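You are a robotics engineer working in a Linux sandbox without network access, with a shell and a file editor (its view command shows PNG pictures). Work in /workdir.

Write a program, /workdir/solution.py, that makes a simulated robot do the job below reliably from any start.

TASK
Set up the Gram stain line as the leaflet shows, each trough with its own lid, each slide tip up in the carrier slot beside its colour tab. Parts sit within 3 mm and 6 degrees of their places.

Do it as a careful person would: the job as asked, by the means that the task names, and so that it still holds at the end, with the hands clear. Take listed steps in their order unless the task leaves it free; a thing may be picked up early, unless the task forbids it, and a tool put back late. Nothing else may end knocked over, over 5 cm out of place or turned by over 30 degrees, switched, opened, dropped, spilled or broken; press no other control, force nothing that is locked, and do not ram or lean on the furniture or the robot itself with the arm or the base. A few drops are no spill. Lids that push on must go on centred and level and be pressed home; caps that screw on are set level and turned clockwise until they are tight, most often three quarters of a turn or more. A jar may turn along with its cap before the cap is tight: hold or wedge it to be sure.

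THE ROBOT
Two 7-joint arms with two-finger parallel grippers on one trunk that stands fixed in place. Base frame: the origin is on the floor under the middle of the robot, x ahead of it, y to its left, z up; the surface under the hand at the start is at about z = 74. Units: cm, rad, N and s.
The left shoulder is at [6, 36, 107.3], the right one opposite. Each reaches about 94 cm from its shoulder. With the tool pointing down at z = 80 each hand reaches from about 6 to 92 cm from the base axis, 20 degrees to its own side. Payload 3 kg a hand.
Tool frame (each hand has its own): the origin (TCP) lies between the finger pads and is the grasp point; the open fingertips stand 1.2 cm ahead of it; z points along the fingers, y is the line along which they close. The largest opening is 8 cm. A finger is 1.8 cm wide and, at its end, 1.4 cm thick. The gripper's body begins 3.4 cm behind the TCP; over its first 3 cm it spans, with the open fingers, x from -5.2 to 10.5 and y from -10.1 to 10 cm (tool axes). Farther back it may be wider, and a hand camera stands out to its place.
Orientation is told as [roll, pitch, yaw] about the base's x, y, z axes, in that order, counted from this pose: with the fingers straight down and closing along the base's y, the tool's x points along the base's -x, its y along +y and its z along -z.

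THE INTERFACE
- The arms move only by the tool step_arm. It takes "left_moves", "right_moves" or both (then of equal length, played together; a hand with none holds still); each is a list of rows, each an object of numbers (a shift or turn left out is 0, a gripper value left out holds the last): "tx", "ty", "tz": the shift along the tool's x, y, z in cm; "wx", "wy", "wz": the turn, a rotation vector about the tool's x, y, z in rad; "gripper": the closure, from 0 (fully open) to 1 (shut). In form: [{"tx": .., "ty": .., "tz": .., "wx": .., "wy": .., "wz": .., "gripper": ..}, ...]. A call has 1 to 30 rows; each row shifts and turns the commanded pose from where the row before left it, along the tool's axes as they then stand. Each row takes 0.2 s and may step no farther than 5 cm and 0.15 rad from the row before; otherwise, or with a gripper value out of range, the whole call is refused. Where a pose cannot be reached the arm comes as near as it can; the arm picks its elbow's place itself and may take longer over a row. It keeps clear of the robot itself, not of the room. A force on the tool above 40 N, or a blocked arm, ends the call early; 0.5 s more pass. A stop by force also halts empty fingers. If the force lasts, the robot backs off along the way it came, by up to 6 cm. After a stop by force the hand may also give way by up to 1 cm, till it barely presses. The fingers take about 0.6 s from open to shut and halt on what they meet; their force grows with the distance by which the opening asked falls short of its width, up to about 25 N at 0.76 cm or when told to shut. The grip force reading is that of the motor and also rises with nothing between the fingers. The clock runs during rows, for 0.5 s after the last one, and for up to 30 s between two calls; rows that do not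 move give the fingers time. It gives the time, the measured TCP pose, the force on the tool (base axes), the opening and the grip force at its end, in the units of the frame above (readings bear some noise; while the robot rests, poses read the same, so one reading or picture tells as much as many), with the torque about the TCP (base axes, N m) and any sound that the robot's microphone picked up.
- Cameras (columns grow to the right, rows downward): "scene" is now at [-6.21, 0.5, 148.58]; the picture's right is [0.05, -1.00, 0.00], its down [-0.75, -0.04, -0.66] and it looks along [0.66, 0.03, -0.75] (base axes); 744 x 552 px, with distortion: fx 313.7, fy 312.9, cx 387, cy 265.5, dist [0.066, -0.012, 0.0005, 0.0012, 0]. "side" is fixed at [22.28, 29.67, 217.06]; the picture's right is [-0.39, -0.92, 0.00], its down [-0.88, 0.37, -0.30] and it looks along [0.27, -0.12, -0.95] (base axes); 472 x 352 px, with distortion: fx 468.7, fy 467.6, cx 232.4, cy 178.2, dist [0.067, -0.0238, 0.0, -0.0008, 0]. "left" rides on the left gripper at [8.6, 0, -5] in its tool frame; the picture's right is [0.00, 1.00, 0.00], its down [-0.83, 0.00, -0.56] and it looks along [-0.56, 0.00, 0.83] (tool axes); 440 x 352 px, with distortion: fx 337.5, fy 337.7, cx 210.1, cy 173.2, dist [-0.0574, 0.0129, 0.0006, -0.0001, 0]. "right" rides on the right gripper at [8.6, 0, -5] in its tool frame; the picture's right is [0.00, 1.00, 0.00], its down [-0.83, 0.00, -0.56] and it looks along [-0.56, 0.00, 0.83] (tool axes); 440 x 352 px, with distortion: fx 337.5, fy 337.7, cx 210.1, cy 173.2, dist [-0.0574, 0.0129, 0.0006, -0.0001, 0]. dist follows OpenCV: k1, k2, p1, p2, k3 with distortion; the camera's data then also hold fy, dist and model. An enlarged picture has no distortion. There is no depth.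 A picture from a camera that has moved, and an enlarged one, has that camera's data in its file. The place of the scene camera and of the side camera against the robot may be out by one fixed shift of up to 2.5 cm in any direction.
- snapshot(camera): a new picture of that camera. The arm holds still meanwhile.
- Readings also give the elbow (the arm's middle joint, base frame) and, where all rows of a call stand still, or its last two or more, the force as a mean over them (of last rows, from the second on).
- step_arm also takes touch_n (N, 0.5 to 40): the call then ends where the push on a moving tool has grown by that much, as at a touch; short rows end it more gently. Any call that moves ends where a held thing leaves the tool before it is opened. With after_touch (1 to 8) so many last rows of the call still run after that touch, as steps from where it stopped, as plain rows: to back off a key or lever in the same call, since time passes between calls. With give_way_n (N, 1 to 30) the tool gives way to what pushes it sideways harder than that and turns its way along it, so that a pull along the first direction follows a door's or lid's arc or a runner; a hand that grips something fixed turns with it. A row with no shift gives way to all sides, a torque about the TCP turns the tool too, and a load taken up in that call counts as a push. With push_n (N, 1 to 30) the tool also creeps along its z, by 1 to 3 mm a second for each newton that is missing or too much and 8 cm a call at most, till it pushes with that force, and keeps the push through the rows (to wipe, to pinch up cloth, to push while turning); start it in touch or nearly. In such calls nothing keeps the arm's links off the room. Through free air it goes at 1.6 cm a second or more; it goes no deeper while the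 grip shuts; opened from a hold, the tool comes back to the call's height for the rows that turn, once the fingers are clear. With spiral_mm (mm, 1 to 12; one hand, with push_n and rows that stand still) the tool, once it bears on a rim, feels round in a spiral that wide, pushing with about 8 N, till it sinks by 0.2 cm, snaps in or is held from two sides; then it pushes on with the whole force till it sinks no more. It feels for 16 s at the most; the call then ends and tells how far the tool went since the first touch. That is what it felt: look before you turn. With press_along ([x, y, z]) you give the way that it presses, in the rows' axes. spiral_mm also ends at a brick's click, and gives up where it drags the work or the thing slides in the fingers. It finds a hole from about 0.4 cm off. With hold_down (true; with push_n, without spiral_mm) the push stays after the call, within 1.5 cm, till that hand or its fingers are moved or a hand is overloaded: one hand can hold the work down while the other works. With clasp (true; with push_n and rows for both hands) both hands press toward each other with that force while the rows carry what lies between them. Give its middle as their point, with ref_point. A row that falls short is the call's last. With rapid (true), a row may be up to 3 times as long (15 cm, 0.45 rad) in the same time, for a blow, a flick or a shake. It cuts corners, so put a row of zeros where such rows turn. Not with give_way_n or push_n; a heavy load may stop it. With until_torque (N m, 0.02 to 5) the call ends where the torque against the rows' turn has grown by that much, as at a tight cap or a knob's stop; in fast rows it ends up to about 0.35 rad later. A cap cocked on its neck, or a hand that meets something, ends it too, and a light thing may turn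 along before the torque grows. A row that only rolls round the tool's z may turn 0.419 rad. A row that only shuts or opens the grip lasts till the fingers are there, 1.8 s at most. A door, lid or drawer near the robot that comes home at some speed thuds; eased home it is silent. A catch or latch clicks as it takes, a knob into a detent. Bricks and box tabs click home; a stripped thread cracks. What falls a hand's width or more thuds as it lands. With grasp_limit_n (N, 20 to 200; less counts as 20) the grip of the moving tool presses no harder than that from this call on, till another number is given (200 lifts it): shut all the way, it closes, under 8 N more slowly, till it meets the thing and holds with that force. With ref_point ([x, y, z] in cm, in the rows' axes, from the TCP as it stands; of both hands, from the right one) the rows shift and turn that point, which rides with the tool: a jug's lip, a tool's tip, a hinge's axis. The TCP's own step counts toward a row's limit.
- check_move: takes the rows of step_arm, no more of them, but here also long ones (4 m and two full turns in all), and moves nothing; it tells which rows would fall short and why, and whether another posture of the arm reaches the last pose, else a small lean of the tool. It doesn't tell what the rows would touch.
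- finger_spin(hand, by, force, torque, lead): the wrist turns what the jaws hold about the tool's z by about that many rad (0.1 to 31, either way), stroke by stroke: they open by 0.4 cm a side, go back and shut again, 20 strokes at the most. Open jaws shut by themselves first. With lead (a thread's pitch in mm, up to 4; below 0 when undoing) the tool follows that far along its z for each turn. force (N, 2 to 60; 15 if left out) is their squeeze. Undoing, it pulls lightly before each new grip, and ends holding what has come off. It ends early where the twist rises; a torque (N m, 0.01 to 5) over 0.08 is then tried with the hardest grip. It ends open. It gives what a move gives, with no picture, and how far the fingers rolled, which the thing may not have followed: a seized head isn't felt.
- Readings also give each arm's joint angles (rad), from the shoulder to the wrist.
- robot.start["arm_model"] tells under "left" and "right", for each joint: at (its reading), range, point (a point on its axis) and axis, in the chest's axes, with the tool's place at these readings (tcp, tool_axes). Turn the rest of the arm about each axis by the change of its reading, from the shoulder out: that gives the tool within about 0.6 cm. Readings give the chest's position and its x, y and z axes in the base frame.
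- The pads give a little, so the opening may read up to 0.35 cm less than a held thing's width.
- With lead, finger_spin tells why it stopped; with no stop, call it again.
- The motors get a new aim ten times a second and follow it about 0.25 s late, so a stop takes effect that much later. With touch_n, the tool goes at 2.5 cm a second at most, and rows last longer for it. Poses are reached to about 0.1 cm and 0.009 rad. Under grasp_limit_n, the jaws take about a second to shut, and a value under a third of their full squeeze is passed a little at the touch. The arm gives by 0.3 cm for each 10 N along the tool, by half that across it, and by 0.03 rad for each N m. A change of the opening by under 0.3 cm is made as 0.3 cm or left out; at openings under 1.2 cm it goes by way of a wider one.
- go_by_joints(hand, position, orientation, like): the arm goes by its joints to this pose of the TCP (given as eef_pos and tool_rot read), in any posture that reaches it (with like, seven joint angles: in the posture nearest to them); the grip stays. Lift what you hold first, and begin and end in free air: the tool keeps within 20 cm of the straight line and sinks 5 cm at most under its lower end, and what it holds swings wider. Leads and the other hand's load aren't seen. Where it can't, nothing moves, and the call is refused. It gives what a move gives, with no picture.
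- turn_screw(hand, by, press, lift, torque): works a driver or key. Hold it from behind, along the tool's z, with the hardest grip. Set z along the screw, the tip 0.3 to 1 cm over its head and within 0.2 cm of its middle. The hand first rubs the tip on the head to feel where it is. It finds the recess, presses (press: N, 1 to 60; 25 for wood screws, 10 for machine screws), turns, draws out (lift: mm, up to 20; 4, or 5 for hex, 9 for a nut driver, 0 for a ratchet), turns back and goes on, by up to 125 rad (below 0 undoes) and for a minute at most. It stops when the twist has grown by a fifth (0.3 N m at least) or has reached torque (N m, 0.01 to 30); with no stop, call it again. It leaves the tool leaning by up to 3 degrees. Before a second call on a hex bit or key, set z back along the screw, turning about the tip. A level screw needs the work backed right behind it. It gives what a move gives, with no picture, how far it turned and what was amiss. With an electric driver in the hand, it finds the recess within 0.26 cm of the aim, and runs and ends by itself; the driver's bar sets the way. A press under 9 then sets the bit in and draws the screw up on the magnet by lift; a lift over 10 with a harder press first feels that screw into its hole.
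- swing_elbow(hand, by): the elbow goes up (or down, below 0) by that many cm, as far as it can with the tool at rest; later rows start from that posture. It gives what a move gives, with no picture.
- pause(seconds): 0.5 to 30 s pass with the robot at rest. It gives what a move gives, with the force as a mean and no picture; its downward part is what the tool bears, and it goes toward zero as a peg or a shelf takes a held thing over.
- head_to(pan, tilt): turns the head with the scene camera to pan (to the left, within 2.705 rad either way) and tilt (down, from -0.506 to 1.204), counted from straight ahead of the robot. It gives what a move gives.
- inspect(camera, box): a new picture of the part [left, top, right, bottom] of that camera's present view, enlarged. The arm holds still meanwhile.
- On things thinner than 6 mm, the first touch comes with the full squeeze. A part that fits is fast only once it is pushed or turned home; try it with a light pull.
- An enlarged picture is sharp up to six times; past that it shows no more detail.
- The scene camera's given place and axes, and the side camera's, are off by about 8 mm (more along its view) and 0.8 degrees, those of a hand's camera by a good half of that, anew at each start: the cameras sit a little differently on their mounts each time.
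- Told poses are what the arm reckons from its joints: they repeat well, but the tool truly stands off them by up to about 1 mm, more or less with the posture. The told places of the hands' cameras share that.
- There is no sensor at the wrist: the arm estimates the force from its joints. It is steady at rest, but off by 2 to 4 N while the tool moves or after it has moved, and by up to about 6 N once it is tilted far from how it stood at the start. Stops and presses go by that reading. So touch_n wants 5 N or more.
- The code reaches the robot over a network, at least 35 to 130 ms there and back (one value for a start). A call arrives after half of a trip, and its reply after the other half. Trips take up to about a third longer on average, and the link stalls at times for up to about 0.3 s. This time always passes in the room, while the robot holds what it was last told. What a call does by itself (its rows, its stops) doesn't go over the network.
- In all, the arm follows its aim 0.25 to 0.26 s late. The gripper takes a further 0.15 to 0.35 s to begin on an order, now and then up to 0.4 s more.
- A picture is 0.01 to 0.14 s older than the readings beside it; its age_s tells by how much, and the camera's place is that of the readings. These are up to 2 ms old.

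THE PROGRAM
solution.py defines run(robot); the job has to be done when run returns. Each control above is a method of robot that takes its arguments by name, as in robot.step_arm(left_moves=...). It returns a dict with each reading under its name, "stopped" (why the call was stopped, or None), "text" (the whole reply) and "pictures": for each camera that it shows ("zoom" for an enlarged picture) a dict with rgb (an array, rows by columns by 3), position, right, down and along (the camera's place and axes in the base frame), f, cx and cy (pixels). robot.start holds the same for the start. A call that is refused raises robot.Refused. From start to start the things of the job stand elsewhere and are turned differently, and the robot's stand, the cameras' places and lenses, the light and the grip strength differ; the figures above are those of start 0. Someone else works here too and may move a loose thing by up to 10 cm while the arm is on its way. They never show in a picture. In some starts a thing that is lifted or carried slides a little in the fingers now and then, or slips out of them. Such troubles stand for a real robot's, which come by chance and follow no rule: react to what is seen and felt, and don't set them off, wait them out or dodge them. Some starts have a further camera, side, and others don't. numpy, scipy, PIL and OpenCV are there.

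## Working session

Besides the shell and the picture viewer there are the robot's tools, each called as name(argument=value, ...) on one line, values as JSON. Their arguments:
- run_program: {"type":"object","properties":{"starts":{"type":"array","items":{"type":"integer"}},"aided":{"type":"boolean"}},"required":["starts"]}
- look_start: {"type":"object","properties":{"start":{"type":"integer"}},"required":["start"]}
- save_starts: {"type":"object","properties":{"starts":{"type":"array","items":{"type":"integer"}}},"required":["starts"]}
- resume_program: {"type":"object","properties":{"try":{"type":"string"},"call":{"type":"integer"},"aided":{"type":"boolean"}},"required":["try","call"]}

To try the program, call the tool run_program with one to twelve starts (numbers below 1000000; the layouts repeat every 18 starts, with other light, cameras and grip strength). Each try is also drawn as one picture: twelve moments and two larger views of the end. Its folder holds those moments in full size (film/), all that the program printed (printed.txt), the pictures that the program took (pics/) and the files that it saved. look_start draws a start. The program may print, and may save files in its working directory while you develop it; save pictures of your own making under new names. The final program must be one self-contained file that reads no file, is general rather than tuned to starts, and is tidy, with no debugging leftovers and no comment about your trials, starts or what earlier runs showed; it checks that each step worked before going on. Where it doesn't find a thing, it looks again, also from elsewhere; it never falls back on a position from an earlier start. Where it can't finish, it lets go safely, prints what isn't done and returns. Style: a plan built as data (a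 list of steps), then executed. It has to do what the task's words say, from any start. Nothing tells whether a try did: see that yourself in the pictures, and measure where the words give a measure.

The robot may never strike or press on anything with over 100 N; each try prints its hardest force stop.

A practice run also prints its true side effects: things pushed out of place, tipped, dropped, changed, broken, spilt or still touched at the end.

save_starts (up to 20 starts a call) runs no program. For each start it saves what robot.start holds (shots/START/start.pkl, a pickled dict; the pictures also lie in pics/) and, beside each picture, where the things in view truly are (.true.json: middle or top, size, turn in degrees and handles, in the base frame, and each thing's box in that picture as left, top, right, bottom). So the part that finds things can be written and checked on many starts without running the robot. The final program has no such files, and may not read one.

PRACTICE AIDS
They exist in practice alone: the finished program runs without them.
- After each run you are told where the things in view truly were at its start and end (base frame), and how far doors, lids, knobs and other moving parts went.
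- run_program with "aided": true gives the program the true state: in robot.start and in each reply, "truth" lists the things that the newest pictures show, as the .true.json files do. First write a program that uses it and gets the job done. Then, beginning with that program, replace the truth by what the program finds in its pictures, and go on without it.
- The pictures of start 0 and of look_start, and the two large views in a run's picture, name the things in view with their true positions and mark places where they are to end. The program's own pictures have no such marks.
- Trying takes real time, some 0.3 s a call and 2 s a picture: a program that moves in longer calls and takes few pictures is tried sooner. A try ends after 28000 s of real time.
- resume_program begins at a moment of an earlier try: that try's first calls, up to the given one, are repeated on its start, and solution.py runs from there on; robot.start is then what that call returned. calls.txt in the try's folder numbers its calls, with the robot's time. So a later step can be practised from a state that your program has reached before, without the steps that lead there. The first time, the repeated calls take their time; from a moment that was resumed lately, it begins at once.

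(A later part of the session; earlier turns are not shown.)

View /workdir/runs/025_start77/film.png

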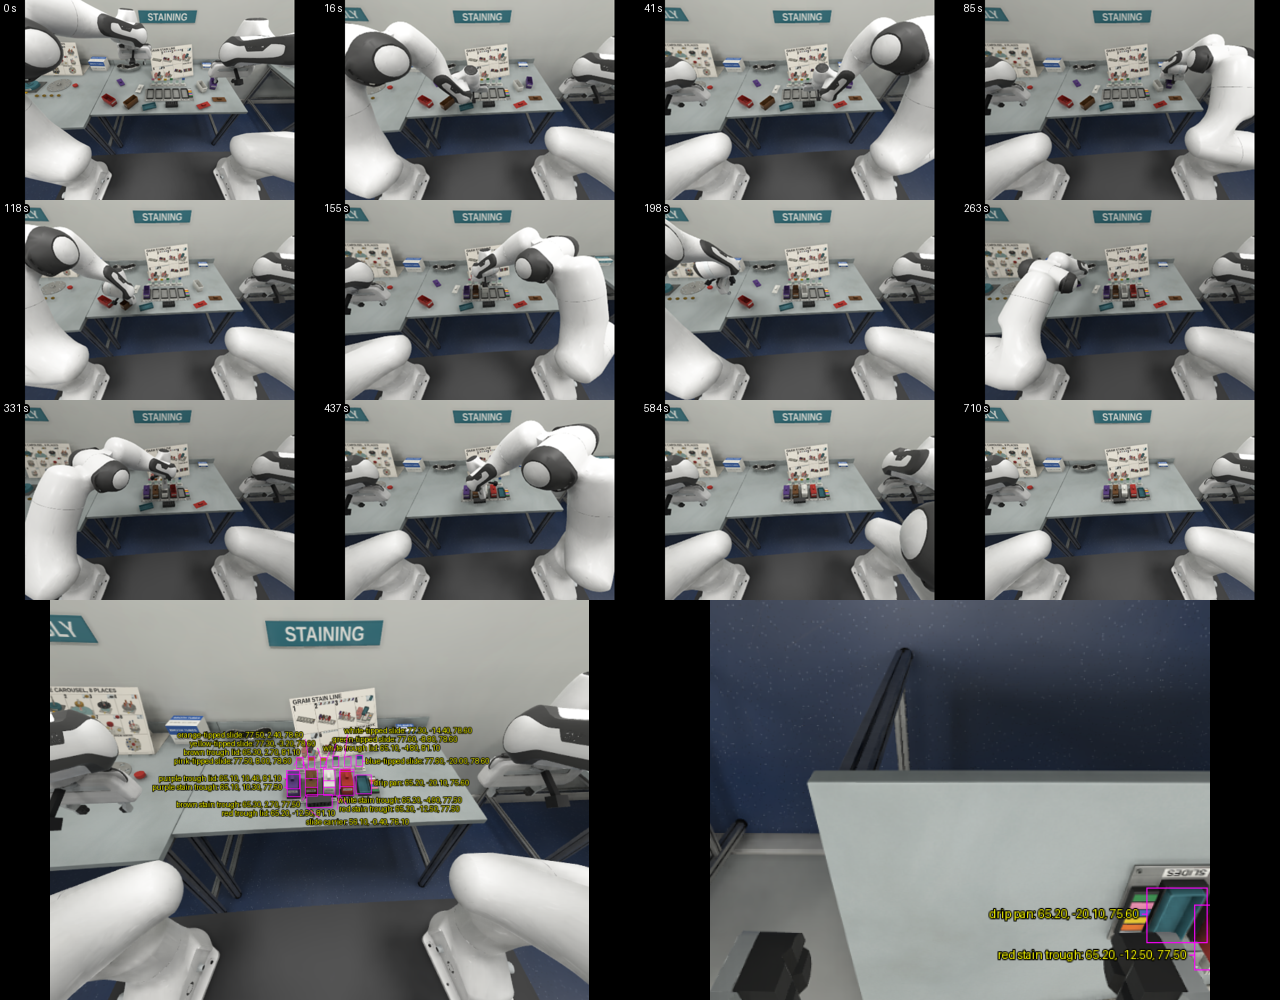

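```bash
cd /workdir && ./py -c "
import cv2,numpy as np
ims=[cv2.imread('runs/025_start77/pics/%s_right.png'%n) for n in ('332','335','338','342')]
m=np.vstack([np.hstack(ims[:2]),np.hstack(ims[2:])])
cv2.imwrite('tmp/m0.png',cv2.resize(m,None,fx=1.4,fy=1.4,interpolation=cv2.INTER_CUBIC))
"; cat src/e_parts.py src/g_job.py
```

```text
# ---------------------------------------------------------------- the parts

HALF_TURN = flat(0, 0, 0, np.pi)
ON_END, ON_SIDE = pose(turn=(0, np.pi / 2, 0)), pose(turn=(np.pi / 2, 0, 0))

Grip = namedtuple("Grip", "tcp width cost")
# rescues: further grips, for a part that lies badly; entry: how deep the part sinks into its seat;
# room: how much wider than the part the fingers open; squeeze: their force limit.
Kind = namedtuple("Kind", "make_shape grips rescues entry room squeeze", defaults=(1.2, 200))


def top_grips(width, tips, offsets, yaw=0.0, cost=0.0):
    """Ways to take a part by two faces `width` apart, with the fingertips down to the height `tips` on it."""
    result = []
    for offset, lean in itertools.product(offsets, (0, -0.1, 0.1, -0.2, 0.2, -0.3, 0.3, -0.42, 0.42)):
        tcp = tool_pose(offset, 0, tips + 1.2 * np.cos(lean) + 0.9 * abs(np.sin(lean)), 0, lean, yaw)
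        result += [Grip(side @ tcp, width, cost + 0.1 * abs(offset)) for side in (np.eye(4), HALF_TURN)]
    return result


def box_grips(length, width, height, rolls=(np.eye(4), ON_SIDE)):
    """Ways to take a box that lies any way up, by two long faces, from all round their edges."""
    result = []
    for roll, angle in itertools.product(rolls, np.arange(24) * np.pi / 12):
        _, across, deep = np.abs(roll[:3, :3] @ (length, width, height))
        for x, z in itertools.product((-1, 0, 1), repeat=2):
            if x * np.sin(angle) + z * np.cos(angle) > 0.6 * np.hypot(x, z) + 0.01:
                tcp = pose((x * (length / 2 - 0.8), 0, z * max(deep / 2 - 0.8, 0.6)), (0, angle, 0)) @ DOWN
                result += [Grip(pose((0, 0, height / 2)) @ roll @ tcp @ side, across, 3 + 0.3 * abs(x))
                           for side in (np.eye(4), HALF_TURN)]
    return result


def wall_grips(height):
    """Ways to take an open box by an end wall, with one finger in its mouth."""
    return [Grip(side @ pose((x, 0.35 * np.tan(lean), height - 0.6), (lean, 0, 0)) @ tool_pose(0, 0, 0, yaw=np.pi / 2),
                 0.3, 3) for x in (-5.25, 5.25) for lean in span(0.75, 0.15) for side in (np.eye(4), HALF_TURN)]


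KINDS = {
    "trough": Kind(trough_shape, top_grips(4.8, 4.1, (0, -1.7, 1.7, -3.3, 3.3)),
                   box_grips(10.8, 4.8, 6.0) + wall_grips(6.0), RIM),
    "lid": Kind(lid_shape, top_grips(1.4, 1.25, (0, -0.8, 0.8)) + top_grips(3.6, 1.25, (0,), np.pi / 2, 0.8),
                box_grips(10.8, 4.8, 1.7, [np.eye(4)]), 0.7),
    "drip pan": Kind(pan_shape, top_grips(4.8, 1.35, (0, -3.3, 3.3)) + top_grips(0.3, 1.35, (-5.25, 5.25), np.pi / 2),
                     box_grips(10.8, 4.8, 2.2) + wall_grips(2.2) + top_grips(0.3, 1.7, (-5.25, 5.25), np.pi / 2), RIM),
    "carrier": Kind(carrier_shape,
                    top_grips(3.6, 2.2, (0, -2, 2, -4, 4)) + top_grips(3.6, 2.65, (0, -2, 2, -4, 4), cost=1),
                    box_grips(9.9, 3.6, 3.4), 1.9, room=0.8),
    "slide": Kind(slide_shape, top_grips(2.6, 5.95, (0,)), [], 3.0, squeeze=20),
}

# The part of this kind and colour goes to `seat`, which is a pose on the rack, once `after` is in its place.
Step = namedtuple("Step", "kind colour seat after")


def make_plan(tab_colours):
    """The leaflet's steps. The slides go in from the far slot to the near one, each beside the tab of its colour."""
    stains = list(zip(("purple", "brown", "white", "red"), BAYS))
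    return ([Step("trough", colour, flat(0, bay, 0), None) for colour, bay in stains]
            + [Step("lid", colour, flat(0, bay, 5.3), ("trough", colour)) for colour, bay in stains]
            + [Step("drip pan", "teal", flat(0, BAYS[4], 0), None),
               Step("carrier", "black", flat(0, BAYS[4], 0.3), ("drip pan", "teal"))]
            + [Step("slide", colour, flat(slot, BAYS[4], 0.7), ("carrier", "black"))
               for colour, slot in zip(tab_colours, SLOTS)])


class Part:
    """A loose part and its step of the plan. `place` is where it was last seen, and None while it is in a hand."""

    def __init__(self, step):
        self.step, self.kind = step, KINDS[step.kind]
        self.name = f"{step.colour} {step.kind}"
        self.shape = self.kind.make_shape(step.colour)
        self.is_slide = step.kind == "slide"
        self.place = None
        self.lost = False
        self.seated = False
        self.tried = []
        # The ways in which it can lie on the bench, in the order of how much it takes to set it upright.
        turns = [np.eye(4)] if step.kind in ("lid", "slide") else [np.eye(4), ON_END, ON_SIDE, ON_SIDE @ ON_SIDE]
        rests = [turn @ inv(self.shape.middle) for turn in turns]
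        self.rests = [raised(rest, -lowest(self.shape, rest)) for rest in rests]

    def doubt(self):
        """Notes that the part has to be looked for before anything more is done with it."""
        self.seated, self.lost = False, True

    def nearest_rest(self, place):
        """The number of the rest that is most like a pose, and that rest turned end for end if need be."""
        options = [(number, rest @ side) for number, rest in enumerate(self.rests) for side in (np.eye(4), HALF_TURN)]
        return min(options, key=lambda option: tilt_of(place @ inv(option[1])))

    def flattened(self, place, level):
        """The pose laid quite flat on the bench, or None if it leans or is raised."""
        rest = self.nearest_rest(place)[1]
        spot = place @ inv(rest)
        if tilt_of(spot) < 0.05 and spot[2, 3] < level + 0.3:
            return flat(*spot[:2, 3], level, yaw_of(spot)) @ rest
        return None

    def refit(self, views, place):
        """Fits a pose anew, and returns it with its merit.

        The outline of a box does not tell which face is its top. The labels do, and the detail of a mouth or slots.
        """
        count, unseen = {"trough": (2, 0.02), "drip pan": (2, 0.02), "carrier": (4, 0.04)}.get(self.step.kind, (1, 0))
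        rolls = [self.shape.middle @ pose(turn=(2 * np.pi * index / count, 0, 0)) @ inv(self.shape.middle)
                 for index in range(count)]
        finds = [align(views, self.shape, place @ roll, (0.3, 0.3, 0.3, 0.06, 0.06, 0.06), rounds)
                 for roll in rolls for rounds in (0, 8)]
        return max(finds, key=lambda find: 0.15 * find[1] + (unevenness(views, self.shape, find[0]) or unseen))

    def pinches(self):
        """For a part that leans sideways: grips that close level on its edges, and the rest in which they leave it."""
        roll = np.arctan2(*self.place[2, 1:3])
        level = self.shape.middle @ pose(turn=(-roll, 0, 0))
        width = float(np.abs([np.cos(roll), np.sin(roll)]) @ self.shape.size[1:])
        grips = [grip._replace(tcp=level @ grip.tcp) for tips in span(1.2, 0.3)
                 for grip in top_grips(width, tips, (0, -2, 2, -4, 4), cost=3 * tips)]
        return grips, raised(inv(level), -lowest(self.shape, inv(level)))

    def hangings(self, seat):
        """The poses in which a part hangs on the rim of its seat, by an end or by a side."""
        entry, (length, width, _) = self.kind.entry, self.shape.size
        return [seat @ pose((x * entry / 2, y * entry / 2, entry / 2), (y * entry / width, -x * entry / length, 0))
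                for x, y in ((1, 0), (-1, 0), (0, 1), (0, -1)) if not self.is_slide]

    def fits(self, seat, place):
        """Whether a pose is as near to the seat as that of a part that sits in it."""
        error = inv(seat) @ turned_like(place, seat)
        play, lean = (0.4, 0.09) if self.is_slide or self.step.kind == "carrier" else (0.3, 0.04)
        return np.abs(error[:2, 3]).max() < play and abs(error[2, 3]) < 0.35 and tilt_of(error) < lean


def lowest(shape, place):
    return apply(place, shape.corners)[..., 2].min()


def highest(shape, place):
    return apply(place, shape.corners)[..., 2].max()


def turned_like(place, reference):
    """The pose, or the same turned end for end, whichever is more like the reference."""
    return place if place[:3, 0] @ reference[:3, 0] >= 0 else place @ HALF_TURN


# ---------------------------------------------------------------- handling

LOOK_BACK = 8.0
ATTEMPTS = 10
ROUNDS = 3
# How a load may shift between the pads: mostly down, and round the line along which they close.
HOLD_SPREAD = (0.1, 0.06, 0.4, 0.008, 0.02, 0.008)

Transfer = namedtuple("Transfer", "hand grip goal")


class Job(Scene):
    """Carries out the plan."""

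    def __init__(self, robot):
        super().__init__(robot)
        # A picture that holds nothing to fit ends in a numerical error, which is a trouble like any other.
        self.troubles = (Trouble, robot.Refused, ValueError, IndexError, cv2.error)
        self.busy = None

    def prepare(self):
        """Calibrates the cameras, draws up the plan and finds the parts."""
        self.park_all()
        self.find_rack()
        for hand in self.hands:
            self.calibrate(hand, first=hand is self.hands[0])
        self.calibrate_head()
        self.find_leaflet()
        tab_colours, tip_colours = self.find_stand()
        self.parts = {(step.kind, step.colour): Part(step) for step in make_plan(tab_colours)}
        for colour, y in zip(tip_colours, HOLDERS):
            self.parts["slide", colour].place = self.stand @ flat(0, y, SLIDE_FOOT)
        self.survey()

    def goal(self, part):
        """Where a part belongs. The slides follow the carrier, which has some play in the pan."""
        if not part.is_slide:
            return self.rack @ part.step.seat
        carrier = self.parts[part.step.after]
        return carrier.place @ inv(carrier.step.seat) @ part.step.seat

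    def crowding(self, part, place, grip):
        """How tight it is for the gripper to take or leave a part at this pose: infinite if there is no room."""
        tool = place @ grip.tcp
        way = [backed(tool, distance) for distance in (0, 2.5, 5, LOOK_BACK)]
        fingers = Shape(finger_blocks(grip.width + part.kind.room))
        finger_gap = min(self.clearance(fingers, frame, part) for frame in way[:2])
        if finger_gap < 0.1 or lowest(fingers, tool) < self.level() + 0.15:
            return np.inf
        palm_gap = min(gap(PALM, tool, part.shape, place), lowest(PALM, tool) - self.level(),
                       *(self.clearance(PALM, frame, part) for frame in way))
        if palm_gap < 0.35:
            return np.inf
        return float(ramp(finger_gap, 0.8, 0.1) + 2 * ramp(palm_gap, 1.5, 0.35))

    def transfers(self, part, origin, goals, grips):
        """Yields the ways in which one hand can take a part from origin to one of the goals, the best first."""
        queue, at_origin = [], {}
        for hand, grip in itertools.product(self.hands, grips):
            take = origin @ grip.tcp
            effort = grip.cost + hand.effort(take) + 0.3 * sum(earlier is grip for earlier in part.tried)
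            for goal in goals if np.isfinite(effort) else ():
                leave = goal @ grip.tcp
                cost = effort + hand.effort(leave)
                if np.isfinite(cost):
                    winding = abs(hand.coordinates(take)[5] - hand.coordinates(leave)[5])
                    camera_beyond = leave[:3, 0] @ self.rack[:3, 0] > 0.5
                    cost += 0.1 * winding + camera_beyond * (6 if part.is_slide else 0.7)
                    queue.append((cost, len(queue), False, Transfer(hand, grip, goal)))
        heapq.heapify(queue)
        while queue:
            cost, number, complete, transfer = heapq.heappop(queue)
            if complete:
                yield transfer
                continue
            if id(transfer.grip) not in at_origin:
                at_origin[id(transfer.grip)] = self.crowding(part, origin, transfer.grip)
            cost += at_origin[id(transfer.grip)]
            cost += self.crowding(part, transfer.goal, transfer.grip) if np.isfinite(cost) else 0
            if np.isfinite(cost):
                heapq.heappush(queue, (cost, number, True, transfer))

    def feasible(self, part, transfer):
        """Whether the arm can really follow a transfer, from where it is now."""
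        hand, grip, goal = transfer
        take, leave = part.place @ grip.tcp, goal @ grip.tcp
        above = backed(take, LOOK_BACK)
        approach = self.route(hand, hand.aim, above) + [above] if apart(hand.aim, above) > 2 else []
        return hand.can_follow(approach + [take] + self.route(hand, take, leave, part, inv(grip.tcp))
                               + [leave, backed(leave, LOOK_BACK)])

    def choose(self, part, transfers):
        """The first of the transfers that is feasible, or None."""
        for transfer in itertools.islice(transfers, 30):
            self.park_all(but=transfer.hand)
            if self.feasible(part, transfer):
                return transfer
        return None

    def free_spots(self, part, seat):
        """Frames on bare bench near a part, in all their free yaws, for a hand that also reaches the seat."""
        self.park_all()
        view = self.watch(self.rack, 24, 56, 0)
        footprint = [(x, y, 0) for x in span(6.5, 0.8) for y in span(4, 0.8)]
        middles = [at_height(self.rack @ flat(x, y, 0), self.level()) for x in (-14, -7, 0, 7) for y in span(48, 4)]
        groups = []
        for middle in sorted(middles, key=lambda middle: apart(middle, part.place)):
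            if len(groups) < 8 and any(hand.reaches(middle) and hand.reaches(seat) for hand in self.hands):
                spots = [middle @ flat(0, 0, 0, yaw) for yaw in np.arange(6) * np.pi / 6]
                spots = [spot for spot in spots if self.clearance(part.shape, spot, part) > 2 and np.quantile(
                    contrast(view.sample(view.project(apply(spot, footprint)), 1.5), np.ones(3)), 0.97) < 0.35]
                groups += [spots + [spot @ HALF_TURN for spot in spots]] if spots else []
        return sum(groups, [])

    def detour(self, part, seat, every):
        """A transfer to a free spot, on which the part is nearer to upright or easier to take on from; or None."""
        grips = [grip for grip in every if tilt_of(part.place @ grip.tcp @ DOWN) < MOST_LEAN
                 and np.isfinite(self.crowding(part, part.place, grip))]
        spots = self.free_spots(part, seat) if grips else []
        for number, rest in enumerate(part.rests[:part.nearest_rest(part.place)[0] + 1]):
            verdicts = {}

            def leads_on(transfer):
                if id(transfer.goal) not in verdicts:
                    spot = transfer.goal @ inv(rest)
                    onward = [spot @ flat(0, 0, 0, yaw) @ better for yaw in span(np.pi, np.pi / 2)[1:]
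                              for better in part.rests[:number]] or [seat, seat @ HALF_TURN]
                    verdicts[id(transfer.goal)] = any(self.transfers(part, transfer.goal, onward, every))
                return verdicts[id(transfer.goal)]

            goals = [spot @ rest @ side for spot in spots for side in (np.eye(4), HALF_TURN)[:1 + bool(number)]]
            transfer = self.choose(part, filter(leads_on, self.transfers(part, part.place, goals, grips)))
            if transfer:
                return transfer
        return None

    def next_transfer(self, part, seat):
        """The transfer that takes a part to its seat or else on a detour, by an ordinary grip if that can be."""
        for grips in (part.kind.grips, part.kind.grips + part.kind.rescues):
            transfer = (self.choose(part, self.transfers(part, part.place, [seat, seat @ HALF_TURN], grips))
                        or not part.is_slide and self.detour(part, seat, grips))
            if transfer:
                return transfer
        if not part.is_slide:
            grips, rest = part.pinches()
            goals = [spot @ rest for spot in self.free_spots(part, seat)]
            transfer = self.choose(part, self.transfers(part, part.place, goals, grips))
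        if not transfer:
            raise Trouble("no hand can take it to its place")
        return transfer

    def measure(self, view, part):
        """The pose of a part that should be near the place that is known for it."""
        flattened = part.flattened(part.place, self.level())
        if part.is_slide:
            place, share = track(view, part.shape, part.place, (0.2, 0.2, 0.1, 0.015, 0.04, 0.03))
        elif flattened is None:
            place, share = track(view, part.shape, part.place, (0.2, 0.2, 0.12, 0.02, 0.02, 0.02))
        else:
            starts = [flattened, match(view, part.shape, flattened, 2.5, span(0.15, 0.03), 0.15)[0]]
            place, share = max((track(view, part.shape, start, (0.3, 0.3, 0.06, 0.002, 0.002, 0.03))
                                for start in starts), key=lambda found: found[1])
        if share < 0.5:
            raise Trouble("it is not where it was")
        return place

    def pick(self, part, transfer):
        """Takes hold of a part. Returns False if the transfer must be chosen anew, as when the part has been moved."""
        hand, grip, _ = transfer
        self.travel(hand, backed(part.place @ grip.tcp, LOOK_BACK), grip.width + part.kind.room)
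        if not self.feasible(part, transfer):
            part.tried += [grip] * 10
            return False
        expected, part.place = part.place, self.measure(self.look(hand), part)
        shift = inv(expected) @ part.place
        if np.linalg.norm(shift[:3, 3]) > 1.5 or np.linalg.norm(turn_of(shift)) > 0.12:
            return False
        tool = part.place @ grip.tcp
        if hand.feel([backed(tool, LOOK_BACK - 1.5), tool]):
            if np.linalg.norm(hand.aim[:3, 3] - tool[:3, 3]) > 0.5:
                raise Trouble("the hand met something on its way down")
            hand.move([backed(hand.aim, 0.2)])
        hand.grip(0, grasp_limit_n=part.kind.squeeze)
        if not max(grip.width - 0.45, 0.1) < hand.opening < grip.width + 0.3:
            raise Trouble("the fingers did not close on it")
        self.take_up(hand, part, grip)
        return True

    def take_up(self, hand, part, grip):
        """Measures how a part sits in the fingers that have closed on it, before it is lifted."""
        view = self.look(hand)
        if part.is_slide:
            place = self.measure(view, part)
        else:
            # The pads have centred the part between them and turned it square to them.
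            off = inv(hand.aim) @ part.place @ grip.tcp
            place = hand.aim @ pose(off[:3, 3] * (1, 0, 1), turn_of(off) * (0, 1, 0)) @ inv(grip.tcp)
            if outline(view, part.shape, place).worth.sum() > 12:
                seen, share = settle(view, part.shape, place, (0.1, 0.05, 0.06, 0.004, 0.004, 0.006), pivot=hand.aim)
                if share < 0.55:
                    seen, share = track(view, part.shape, place, (0.3, 0.08, 0.2, 0.02, 0.04, 0.02), hand.aim)
                if share < 0.5:
                    raise Trouble("it has moved from where it was")
                place = seen
        hand.origin, hand.held = place, inv(hand.aim) @ place
        hand.load, part.place, part.seated = part, None, False

    def check_hold(self, hand):
        """Measures how the load has shifted in the fingers. Returns the view, in which the load is now known."""
        view, shape = self.look(hand), hand.load.shape
        place = hand.aim @ hand.held
        if outline(view, shape, place).worth.sum() > 12:
            pivot = flat(*hand.aim[:3, 3], np.arctan2(-hand.aim[0, 1], hand.aim[1, 1]))
            seen, share = track(view, shape, place, HOLD_SPREAD, pivot)
            if share < 0.5:
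                seen, share = track(view, shape, place, np.multiply(HOLD_SPREAD, (6, 1, 2, 1, 7, 1)), pivot)
            if share < 0.5:
                raise Trouble("it is not seen in the hand")
            if displacement(view, shape, place, seen) > 2.5:
                hand.held = inv(hand.aim) @ seen
        view.things.append((shape, hand.aim @ hand.held))
        return view

    def sight_seat(self, view, part):
        """Where a part's seat shows in a hand's view, going by the rack and by what sits in it."""
        pivot = pose(self.goal(part)[:3, 3])
        bearers = [(RACK, self.rack)] + [(other.shape, other.place) for other in self.parts.values() if other.seated
                                         and other is not part and other.step.kind in ("trough", "drip pan")]
        values, _ = fit([(view, shape, lambda v, place=place: (view.pose, pivot @ flat(*v) @ inv(pivot) @ place))
                         for shape, place in bearers], (0.15, 0.15, 0.05, 0.002), (10, 6, 3, 2))
        drift = pivot @ flat(*values) @ inv(pivot)
        if part.is_slide:
            carrier = self.parts[part.step.after]
            carrier.place = inv(drift) @ line_up(view, carrier.shape, drift @ self.goal(carrier))
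        return drift @ self.goal(part)

    def carry(self, hand, goal):
        """Carries the load to above a pose, and looks how it has fared."""
        corners = self.route(hand, hand.aim, goal @ inv(hand.held), hand.load, hand.held)
        hand.move(corners, 3.5)
        self.check_hold(hand)
        return at_height(goal, (corners[1] @ hand.held)[2, 3])

    def insert(self, hand, goal):
        """Lowers the load into its seat, lined up with what the hand's camera shows of both."""
        part, aside = hand.load, np.eye(4)
        hover = part.kind.entry + 0.7
        if hand.feel([place @ inv(hand.held) for place in (self.carry(hand, goal), raised(goal, hover))]):
            raise Trouble("it met something above its place")
        for look in range(8):
            seat = aside @ turned_like(self.sight_seat(self.check_hold(hand), part), goal)
            above, within, home = (raised(seat, height) @ inv(hand.held) for height in (hover, hover / 2, -0.4))
            off = inv(seat) @ hand.aim @ hand.held
            if look % 3 < 2 and (np.linalg.norm(off[:2, 3]) > 0.3 or np.linalg.norm(turn_of(off)) > 0.025):
                hand.move([above], 1)
                continue
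            # Once it is in its slot, a slide draws the carrier to the middle of the pan.
            centring = pose((self.rack @ part.step.seat - self.goal(part))[:3, 3])
            hand.feel([above, above, within, centring @ home], 0.25)
            if not part.is_slide and (hand.measured @ hand.held - seat)[2, 3] > 0.2:
                hand.feel_round()
                self.check_hold(hand)
            reached = hand.measured @ hand.held
            if reached[2, 3] - seat[2, 3] < min(0.42 * part.kind.entry, 0.5) and tilt_of(reached) < 0.05:
                return
            # A part that hangs on the rim leans away from it.
            if tilt_of(reached) > 0.035:
                aside = pose((*0.25 * unit(reached[:2, 2]), 0)) @ aside
            hand.move([raised(hand.aim, hover + seat[2, 3] - lowest(part.shape, reached))], 1)
        if part.step.after is not None and not part.is_slide:
            self.parts[part.step.after].doubt()
        raise Trouble("it does not go into its place")

    def set_down(self, hand, goal):
        """Carries the load to a pose, and lowers it there till it stands."""
        if not hand.feel([place @ inv(hand.held) for place in (self.carry(hand, goal), raised(goal, 0.8))]):
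            hand.feel([raised(goal, -0.3) @ inv(hand.held)], 0.25)

    def release(self, hand, part):
        if hand.load is part:
            part.place, hand.load = hand.measured @ hand.held, None
        hand.grip(hand.opening + part.kind.room)
        hand.move([backed(hand.aim, LOOK_BACK)], 2.5)

    def note_place(self, part, seat, place):
        """Notes whether a part that was seen at this pose sits in the seat that was seen with it."""
        part.seated, part.lost = part.fits(seat, place), False
        part.place = self.goal(part) if part.seated else place

    def inspect_seat(self, view, part):
        """Measures a part that was just let go against its seat. If it may be amiss it counts as lost."""
        seat = self.sight_seat(view, part)
        spread = (0.1, 0.1, 0.15, 0.02, 0.04, 0.03) if part.is_slide else (0.15, 0.15, 0.15, 0.02, 0.02, 0.02)
        place, share = track(view, part.shape, seat, spread)
        for start in part.hangings(seat):
            other, other_share = settle(view, part.shape, start, (0.4, 0.3, 0.2, 0.04, 0.03, 0.02), (8, 5, 3, 2))
            if other_share > share - 0.02 and not part.fits(seat, other):
                place, share = other, other_share
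        if share > 0.6:
            self.note_place(part, seat, place)
        part.lost = not part.seated

    def attempt(self, part):
        """One try at bringing a part to its place, or a stage nearer to it."""
        seat = self.goal(part)
        if part.lost or part.place is None:
            self.note_place(part, seat, self.find_again(part, seat))
            if part.seated:
                return
        hand, grip, goal = transfer = self.next_transfer(part, seat)
        direct = apart(goal, seat) < 0.01
        self.busy = hand
        if not self.pick(part, transfer):
            return
        part.tried.append(grip)
        if direct:
            self.insert(hand, goal)
            self.release(hand, part)
            self.inspect_seat(self.look(hand), part)
        else:
            self.set_down(hand, goal)
            self.release(hand, part)
            part.lost = part.flattened(goal, self.level()) is None

    def recover(self, hand, part):
        """After a trouble: puts back what the hand still holds, and leaves it empty and clear of the things."""
        try:
            if hand.load is part and hand.opening > 0.05:
                hand.raise_elbow()
                self.set_down(hand, hand.origin)
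        except self.troubles:
            if hand.opening > 0.05:
                hand.feel([raised(hand.aim, self.level() - lowest(part.shape, hand.aim @ hand.held))])
        finally:
            fallen = hand.load is part and hand.opening <= 0.05
            self.release(hand, part)
            if fallen:
                part.place = flat(*part.place[:2, 3], self.level(), yaw_of(part.place))

    def do_step(self, part):
        """Once what bears a part is in place, tries till the part is too, or the same trouble has come three times."""
        troubles = Counter()
        for _ in range(ATTEMPTS):
            if part.seated or part.step.after is not None and not self.parts[part.step.after].seated:
                return
            self.busy = None
            try:
                self.attempt(part)
            except self.troubles as trouble:
                print(f"{part.name}: {trouble}")
                troubles[str(trouble)] += 1
                part.doubt()
                if self.busy is not None:
                    self.recover(self.busy, part)
                if self.busy is None or troubles[str(trouble)] == 3:
                    return

    def review(self):
        """Looks over the rack with the head. A part that does not show in its seat counts as lost."""
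        self.park_all()
        view = self.watch(self.rack, 9, 24, 10)
        for part in self.parts.values():
            if part.seated and outline(view, part.shape, part.place).worth.sum() > 12:
                if settle(view, part.shape, part.place, (0.15, 0.15, 0.15, 0.01, 0.01, 0.01))[1] < 0.4:
                    part.doubt()

    def missing(self):
        return [part.name for part in self.parts.values() if not part.seated] if self.parts else ["every step"]

    def execute(self):
        """Goes through the plan, and again for the steps that have failed."""
        for _ in range(ROUNDS):
            try:
                if not self.parts:
                    self.prepare()
                for part in self.parts.values():
                    self.do_step(part)
                self.review()
            except self.troubles as trouble:
                print(f"Interrupted: {trouble}")
            if not self.missing():
                return


def run(robot):
    job = Job(robot)
    job.execute()
    print("Not done: " + ", ".join(job.missing()) if job.missing() else "The stain line is set up.")
```

View /workdir/tmp/m0.png

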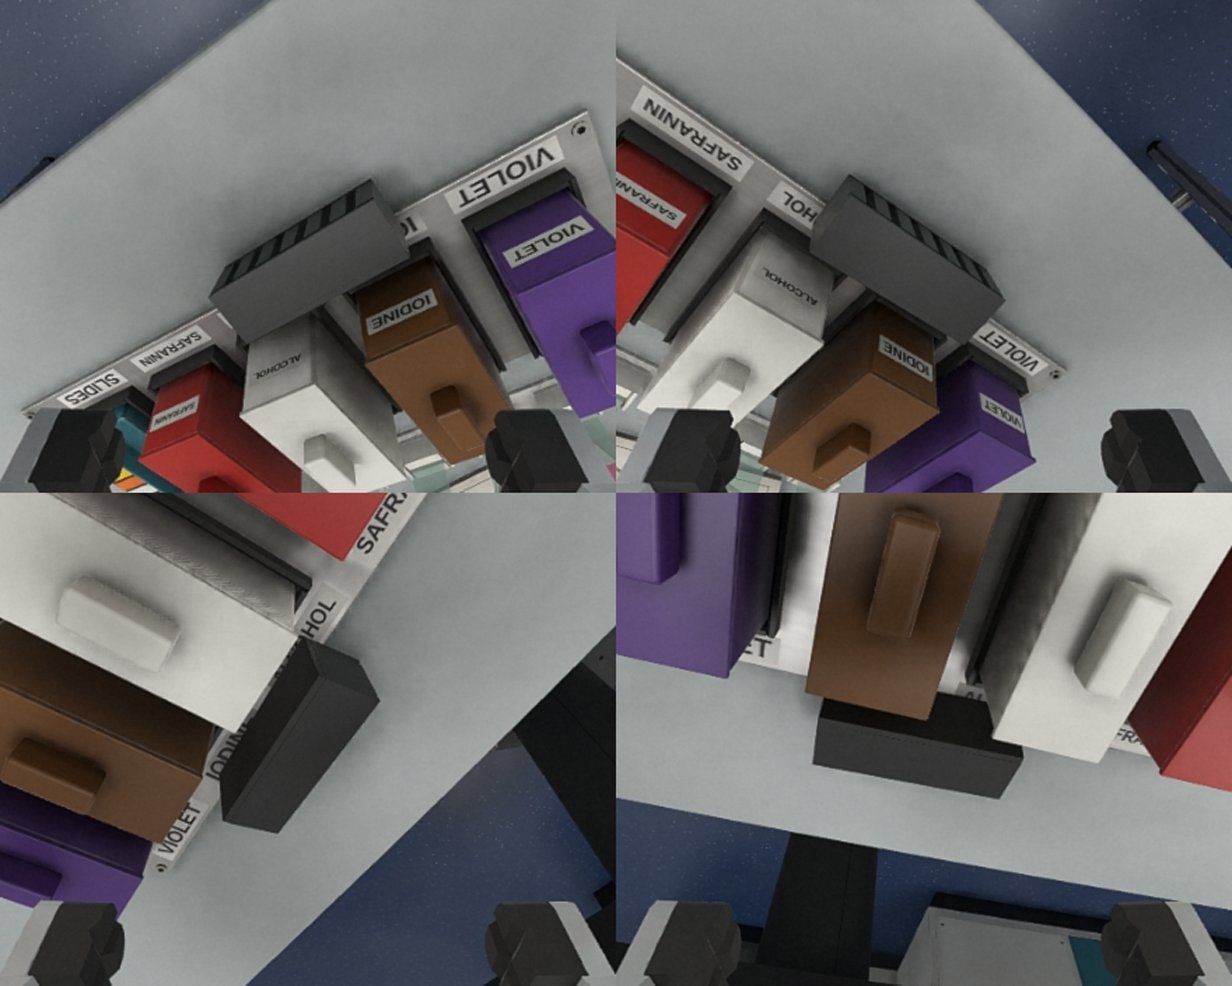

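```bash
cd /workdir && cat src/a_head.py src/b_shapes.py src/d_hand.py
```

```text
"""Sets up the Gram stain line: troughs, lids, drip pan, carrier and slides, in the leaflet's order.

Lengths are in cm, angles in rad, and poses are 4 x 4 matrices. Every part is found by fitting the
outline of its shape to a picture. The rack serves as the target that calibrates the cameras.
"""
import heapq
import itertools
from collections import Counter, namedtuple
from contextlib import suppress
from functools import lru_cache

import cv2
import numpy as np
from scipy.optimize import linear_sum_assignment
from scipy.spatial.transform import Rotation


# ---------------------------------------------------------------- poses

def pose(shift=(0, 0, 0), turn=(0, 0, 0)):
    """The pose with this position and this rotation vector."""
    result = np.eye(4)
    result[:3, :3] = cv2.Rodrigues(np.array(turn, float))[0]
    result[:3, 3] = shift
    return result


def flat(x, y, z, yaw=0.0):
    return pose((x, y, z), (0, 0, yaw))


def nudge(six):
    return pose(six[:3], six[3:6])


def inv(frame):
    result = np.eye(4)
    result[:3, :3] = frame[:3, :3].T
    result[:3, 3] = -frame[:3, :3].T @ frame[:3, 3]
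    return result


def apply(frame, points):
    return np.asarray(points, float) @ frame[:3, :3].T + frame[:3, 3]


def turn_of(frame):
    return Rotation.from_matrix(frame[:3, :3]).as_rotvec()


def yaw_of(frame):
    return float(np.arctan2(frame[1, 0], frame[0, 0]))


def tilt_of(frame):
    return float(np.arctan2(np.hypot(*frame[:2, 2]), frame[2, 2]))


def wrap(angle, period=2 * np.pi):
    return (angle + period / 2) % period - period / 2


def raised(frame, height):
    return pose((0, 0, height)) @ frame


def at_height(frame, height):
    return raised(frame, height - frame[2, 3])


def apart(first, second):
    """The level distance between two poses."""
    return float(np.linalg.norm(first[:2, 3] - second[:2, 3]))


def unit(vectors):
    return vectors / (np.linalg.norm(vectors, axis=-1, keepdims=True) + 1e-12)


def ramp(values, zero, one):
    return np.clip((values - zero) / (one - zero), 0, 1)


def span(half, step):
    count = int(round(half / step))
    return np.arange(-count, count + 1) * step


# ---------------------------------------------------------------- shapes

Block = namedtuple("Block", "low high colour upright_radius level_radius", defaults=(None, 0.0, 0.0))


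def block(length, width, bottom, top, colour=None, x=0.0, y=0.0, radii=(0.0, 0.0)):
    return Block(np.array([x - length / 2, y - width / 2, bottom]),
                 np.array([x + length / 2, y + width / 2, top]), colour, *radii)


class Shape:
    """A thing made of blocks, with points strung along the edges of the blocks that have a colour.

    A part also shows its creases in a picture, and the rim of its mouth, which is a hollow block.
    """

    def __init__(self, blocks, spacing=0.25, creased=False, mouth=None):
        self.blocks, self.creased = blocks, creased
        self.lows = np.array([b.low for b in blocks])
        self.highs = np.array([b.high for b in blocks])
        self.colours = np.array([b.colour or "" for b in blocks])
        self.colour = blocks[-1].colour
        self.size = self.highs.max(0) - self.lows.min(0)
        self.middle = pose((self.highs.max(0) + self.lows.min(0)) / 2)
        self.corners = np.array([list(itertools.product(*zip(b.low, b.high))) for b in blocks])
        rows = []
        for b in blocks + ([mouth] if mouth else []):
            for axis, ends in itertools.product(range(3), itertools.product((-1, 1), repeat=2)):
                trim = max(b.upright_radius, 0.15)
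                length = b.high[axis] - b.low[axis] - 2 * trim
                if b.colour is None or length < 0.3:
                    continue
                normals = np.delete(np.eye(3), axis, 0) * np.array(ends)[:, None]
                middle = (b.low + b.high) / 2 + normals.sum(0) * (b.high - b.low) / 2
                radius = b.upright_radius if axis == 2 else b.level_radius
                if b is mouth and normals[1, 2] < 1:
                    continue
                if b is mouth:
                    normals[0] = normals[1]
                count, along, edge = int(np.ceil(length / spacing)), np.eye(3)[axis], len(rows)
                for offset in ((np.arange(count) + 0.5) / count - 0.5) * length:
                    rows.append((middle + offset * along, along, *normals, radius, b.colour, edge))
        if rows:
            self.points, self.alongs, self.firsts, self.seconds, self.radii, self.tints, self.edges = map(
                np.array, zip(*rows))

    def cast(self, eye, targets, grow=0.0):
        """For the rays from the eye through the targets: how far on (1 = the target) they first hit, and what."""
        rays = (targets - eye)[:, None, :] + 1e-9
        near, far = (self.lows - grow - eye) / rays, (self.highs + grow - eye) / rays
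        enter, leave = np.minimum(near, far).max(2), np.maximum(near, far).min(2)
        enter = np.where((enter < leave) & (enter > 0), enter, np.inf)
        return enter.min(1), enter.argmin(1)

    def distance(self, points):
        """The least distance between the blocks and points given in the shape's frame."""
        beyond = np.maximum(self.lows - points[:, None], points[:, None] - self.highs).clip(0)
        return float(np.sqrt((beyond ** 2).sum(2).min()))


def gap(shape, place, other, other_place, enough=3.0):
    """The distance between two shapes, up to `enough`. The edges of the second one must bear points."""
    relative = inv(place) @ other_place
    corners = apply(relative, other.corners).reshape(-1, 3)
    if max((corners.min(0) - shape.highs.max(0)).max(), (shape.lows.min(0) - corners.max(0)).max()) > enough:
        return enough
    return min(enough, shape.distance(np.vstack([corners, apply(relative, other.points)])),
               other.distance(apply(inv(relative), shape.corners).reshape(-1, 3)))


# The frame of a thing lies in the middle of its underside; that of the rack on the floor of its middle bay.
BENCH_HEIGHT = 74.0
PLATE = 0.5
RIM = 1.12
BAYS = [7.6 * (2 - index) for index in range(5)]
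TAB_ROW = -20.1
SLOTS = [1.5 * (2.5 - index) for index in range(6)]
HOLDERS = [5.6 * (2.5 - index) for index in range(6)]
SLIDE_FOOT = 0.8
CHAMFER = 1.46


def rack_shape():
    blocks = [block(9.52, 3.34, 0, 1.0, "black", y=TAB_ROW)]
    for y, side in itertools.product(BAYS, (-1, 1)):
        for bottom, top, wall in ((0, RIM - 0.3, 0.44), (RIM - 0.3, RIM, 0.32)):
            blocks.append(block(11.75, wall, bottom, top, "black", y=y + side * (5.76 - wall) / 2))
            blocks.append(block(wall, 5.76, bottom, top, "black", x=side * (11.75 - wall) / 2, y=y))
    return Shape(blocks, 0.6)


def trough_shape(colour):
    labels = [block(0.02, 3.86, 3.33, 4.53, "label", x=x) for x in (-5.42, 5.42) if colour != "white"]
    return Shape(labels + [block(10.8, 4.8, 0, 6.0, colour, radii=(0.42, 0.1))], creased=True,
                 mouth=block(10.2, 4.2, 0.3, 5.97, colour))


def pan_shape(colour):
    return Shape([block(10.8, 4.8, 0, 2.2, colour, radii=(0.32, 0.1))], creased=True,
                 mouth=block(10.2, 4.2, 0.3, 2.17, colour))


def carrier_shape(colour):
    return Shape([block(9.9, 3.6, 0, 3.4, colour)], creased=True)


def lid_shape(colour):
    return Shape([block(10.1, 4.1, 0, 0.7, colour), block(10.8, 4.8, 0.7, 1.0, colour, radii=(0.1, 0.07)),
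                  block(3.6, 1.4, 1.0, 2.6, colour, radii=(0.1, 0.07))], creased=True)


def slide_shape(colour):
    return Shape([block(0.1, 2.6, 0, 5.4, "glass"), block(0.1, 2.6, 5.4, 7.6, colour)], 0.12)


def finger_blocks(opening):
    taper = ((1.4, -0.9, 1.2), (1.8, -1.7, -0.9), (2.25, -2.6, -1.7), (2.7, -3.4, -2.6))
    return [block(1.8, thickness, back, front, y=side * (opening + thickness) / 2)
            for side in (-1, 1) for thickness, back, front in taper]


RACK = rack_shape()
RACK_PLATE = Shape([block(14.2, 40.7, -PLATE, -0.1, "white", x=-0.7, y=-1.35)], 1.0)
STAND = Shape([block(3.25, 34.7, 0, 0.3, "white")] + [block(2.25, 3.6, 0.3, 2.4, "white", y=y) for y in HOLDERS], 0.4)
LEAFLET = Shape([block(0.3, 42, 0, 30, "paper")], 1.0)
LEAFLET_LEAN = pose(turn=(0, 0.52, 0))
# The gripper without its fingers, in the tool's frame: body, cable block, camera and wrist.
PALM = Shape([block(4.1, 20.4, -11, -3.4), block(3.2, 3.6, -8.3, -4.4, x=-3.6),
              block(9.1, 2.8, -8.2, -4.7, x=6.55), block(10, 10, -22, -11)])


# ---------------------------------------------------------------- moving

DOWN = pose(turn=(0, np.pi, 0))
CAMERA_MOUNT = pose((8.615, 0, -5), (0, -0.5968, 0)) @ flat(0, 0, 0, np.pi / 2)
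FULL_OPENING = 8.0
TOUCH = 7.0
MOST_LEAN = 1.12


class Trouble(Exception):
    """Something did not go as it should."""


def tool_pose(x, y, z, roll=0.0, pitch=0.0, yaw=0.0):
    return pose((x, y, z), Rotation.from_euler("xyz", (roll, pitch, yaw)).as_rotvec()) @ DOWN


def leaning_pose(coordinates):
    """The tool pose with these coordinates: its position, its lean about x and y, and its twist about its own axis."""
    return pose(coordinates[:3], (*coordinates[3:5], 0)) @ flat(0, 0, 0, coordinates[5]) @ DOWN


def backed(tool, distance):
    return tool @ pose((0, 0, -distance))


def closure(opening):
    return float(np.clip(1 - opening / FULL_OPENING, 0, 1))


def rows_between(poses):
    steps = [inv(before) @ after for before, after in zip(poses, poses[1:])]
    return [dict(zip(("tx", "ty", "tz", "wx", "wy", "wz"), map(float, (*step[:3, 3], *turn_of(step)))))
            for step in steps]


@lru_cache(maxsize=None)
def gripper_shape(opening):
    return Shape(PALM.blocks + finger_blocks(opening))


class Camera:
    """What is known about one camera: how it sits on its mount and how it shows the bench."""

    def __init__(self):
        self.correction = np.eye(4)
        self.bench_colour = np.ones(3)

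    def view(self, picture):
        return View(picture, self.correction, self.bench_colour)

    def balance(self, picture, points):
        """Takes the prevailing light colour at these points for that of the bench."""
        view = View(picture, self.correction, np.ones(3))
        pixels = view.project(points)
        colours = view.sample(pixels, 1.5)[view.contains(pixels)]
        if len(colours) < 20:
            return
        chosen = colours[colours.sum(1) >= np.median(colours.sum(1))]
        for tolerance in (0.5, 0.25, 0.15):
            off = contrast(colours / np.median(chosen, 0).clip(1), np.ones(3))
            chosen = colours[off <= max(tolerance, np.quantile(off, 0.2))]
        self.bench_colour = chosen.mean(0).clip(1)


class Hand:
    """One arm with its gripper and camera. `aim` is the pose that the tool was last sent to."""

    def __init__(self, robot, name):
        self.robot, self.name = robot, name
        self.side = 1 if name == "left" else -1
        self.shoulder = np.add(robot.start["chest position"], robot.start["arm_model"][name]["point"][0])
        self.rest = tool_pose(self.shoulder[0] + 26, self.shoulder[1] + 14 * self.side, BENCH_HEIGHT + 30)
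        self.camera = Camera()
        self.load = self.held = self.origin = None
        self.read(robot.start)
        self.aim = self.measured

    def read(self, reply):
        self.measured = tool_pose(*reply[self.name + "_eef_pos"], *reply[self.name + "_tool_rot"])
        self.opening = reply[self.name + "_opening"]
        self.elbow = np.array(reply[self.name + "_elbow"])
        self.wound_up = np.abs(reply[self.name + "_joint angles"])[[0, 2]].max() > 1.6

    def resting(self):
        return np.linalg.norm(self.aim - self.rest) < 1

    def shape(self):
        return gripper_shape(round(self.opening, 1))

    def easy_yaw(self, tool):
        """The yaw at which the wrist stands in the middle of its range."""
        x, y = tool[:2, 3] - self.shoulder[:2]
        return np.arctan2(y, x) - self.side * np.pi / 4

    def coordinates(self, tool):
        """The coordinates of a tool pose, with the twist in the wrist's range."""
        upright, easy = tool @ DOWN, self.easy_yaw(tool)
        lean = tilt_of(upright) * unit(np.array([-upright[1, 2], upright[0, 2]]))
        return np.array([*tool[:3, 3], *lean, easy + wrap(yaw_of(pose(turn=(*-lean, 0)) @ upright) - easy)])

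    def strain(self, tool):
        """How awkward a tool pose is for the arm: 0 if it is easy, infinite if it is out of reach."""
        if -tool[2, 2] < np.cos(MOST_LEAN):
            return np.inf
        flange = tool[:3, 3] - 20.7 * tool[:3, 2] - self.shoulder
        along = flange @ tool[:3, 2]
        stretch = np.hypot(along, np.linalg.norm(flange - along * tool[:3, 2]) - 8.8)
        across = -self.side * tool[1, 3] - 0.9 * (tool[0, 3] - 30)
        if stretch > 70.5 or across > 25:
            return np.inf
        twist = abs(self.coordinates(tool)[5] - self.easy_yaw(tool))
        return np.inf if twist > 2.6 else float(
            1.5 * ramp(stretch, 66, 70.5) + 2 * ramp(stretch, 28, 18) + 3 * ramp(across, 10, 25)
            + 1.5 * ramp(twist, 1.6, 2.6) + 1.5 * tilt_of(tool @ DOWN))

    def effort(self, tool):
        """The strain of taking or leaving something with this tool pose."""
        strain = self.strain(tool)
        return max(strain, self.strain(raised(tool, 8))) if np.isfinite(strain) else strain

    def reaches(self, place):
        return np.isfinite(self.effort(tool_pose(*raised(place, 5)[:3, 3], yaw=self.easy_yaw(place))))

    def leg(self, start, end, stride):
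        """The poses along a straight way that begins and ends gently and never winds the wrist past its range."""
        first, last = self.coordinates(start), self.coordinates(end)
        length = max(np.linalg.norm((last - first)[:3]) / stride, np.linalg.norm((last - first)[3:]) / 0.125)
        if length < 0.002:
            return []
        count = int(np.ceil(length)) + 2
        speeds = np.minimum(np.arange(1, count + 1), np.arange(count, 0, -1)).clip(max=3)
        return [leaning_pose(first + share * (last - first)) for share in np.cumsum(speeds) / speeds.sum()]

    def can_follow(self, waypoints):
        """Asks the robot whether the arm could go through the waypoints."""
        legs = [self.leg(start, end, 6) for start, end in zip([self.aim] + waypoints, waypoints)]
        skip = sum(map(len, legs)) // (30 - len(legs)) + 1
        poses = [self.aim] + [tool for leg in legs for tool in leg[::-skip][::-1]] + waypoints[-1:]
        return "fall short" not in self.robot.check_move(**{self.name + "_moves": rows_between(poses)})["text"]

    def unwind(self):
        """Brings an arm that is caught in an awkward posture to its rest, joint by joint."""
        self.read(self.robot.go_by_joints(hand=self.name, position=self.rest[:3, 3].tolist(), orientation=[0, 0, 0],
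                                          like=self.robot.start[self.name + "_joint angles"]))
        self.aim = self.measured

    def play(self, poses, opening=None, **options):
        """Takes the tool through the poses. Returns whether a touch ended that."""
        rows = rows_between([self.aim] + poses)
        if opening is not None:
            rows[0]["gripper"] = closure(opening)
        reply = self.robot.step_arm(**{self.name + "_moves": rows}, **options)
        self.read(reply)
        miss = inv(poses[-1]) @ self.measured
        short = max(np.linalg.norm(miss[:3, 3]), 15 * np.linalg.norm(turn_of(miss)))
        self.aim = self.measured if reply["stopped"] or short > 0.6 else poses[-1]
        if reply["stopped"] and "left the tool" in reply["stopped"]:
            raise Trouble(f"it slipped out of the {self.name} hand")
        if reply["stopped"] and "touch_n" in options:
            return True
        if reply["stopped"] or short > 1.5:
            raise Trouble(f"the {self.name} arm was stopped or fell short ({reply['stopped']})")
        return False

    def move(self, waypoints, stride=4.5, opening=None):
        """Goes through the waypoints in free air."""
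        queue, start = [], self.aim
        for waypoint in waypoints:
            way, start = self.leg(start, waypoint, stride), waypoint
            if queue and len(queue) + len(way) > 29:
                self.play(queue, opening)
                queue = []
            queue += way
            while len(queue) > 29:
                self.play(queue[:29], opening)
                queue = queue[29:]
        self.play(queue + [start], opening)

    def feel(self, waypoints, stride=0.5, touch=TOUCH):
        """Goes slowly through the waypoints. Returns whether it met something on the way."""
        corners, poses = [self.coordinates(tool) for tool in [self.aim] + waypoints], []
        for first, last in zip(corners, corners[1:]):
            count = int(max(np.linalg.norm((last - first)[:3]) / stride, np.linalg.norm((last - first)[3:]) / 0.04)) + 1
            poses += [leaning_pose(first + share * (last - first)) for share in np.arange(1, count + 1) / count]
        return any(self.play(poses[index:index + 30], touch_n=touch) for index in range(0, len(poses), 30))

    def feel_round(self):
        """Presses the load down lightly and feels in a spiral for the way in."""
        self.read(self.robot.step_arm(**{self.name + "_moves": [{}, {}]}, push_n=10, spiral_mm=5,
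                                      press_along=[-float(share) for share in self.aim[2, :3]]))
        self.aim = self.measured

    def raise_elbow(self):
        """The elbow drifts to one side as the arm works, till a joint runs out of range. This swings it up again."""
        ahead, elbow = unit((backed(self.aim, 20.7)[:3, 3] - self.shoulder)[:2]), self.elbow - self.shoulder
        if abs(ahead[0] * elbow[1] - ahead[1] * elbow[0]) > 8:
            self.read(self.robot.swing_elbow(hand=self.name, by=40))

    def grip(self, opening, **options):
        self.read(self.robot.step_arm(**{self.name + "_moves": [{"gripper": closure(opening)}]}, **options))

    def picture(self):
        """A picture from the hand's camera. Its pose also tells that of the tool, more finely than the readings."""
        picture = self.robot.snapshot(camera=self.name)["pictures"][self.name]
        self.aim = camera_pose(picture) @ inv(CAMERA_MOUNT)
        return picture

    def facing(self, target, distance, yaw, pitch):
        """The tool pose from which the camera looks straight at a point."""
        tool = tool_pose(0, 0, 0, 0, pitch, yaw)
        return pose(target - apply(tool @ CAMERA_MOUNT, (0, 0, distance))) @ tool
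```

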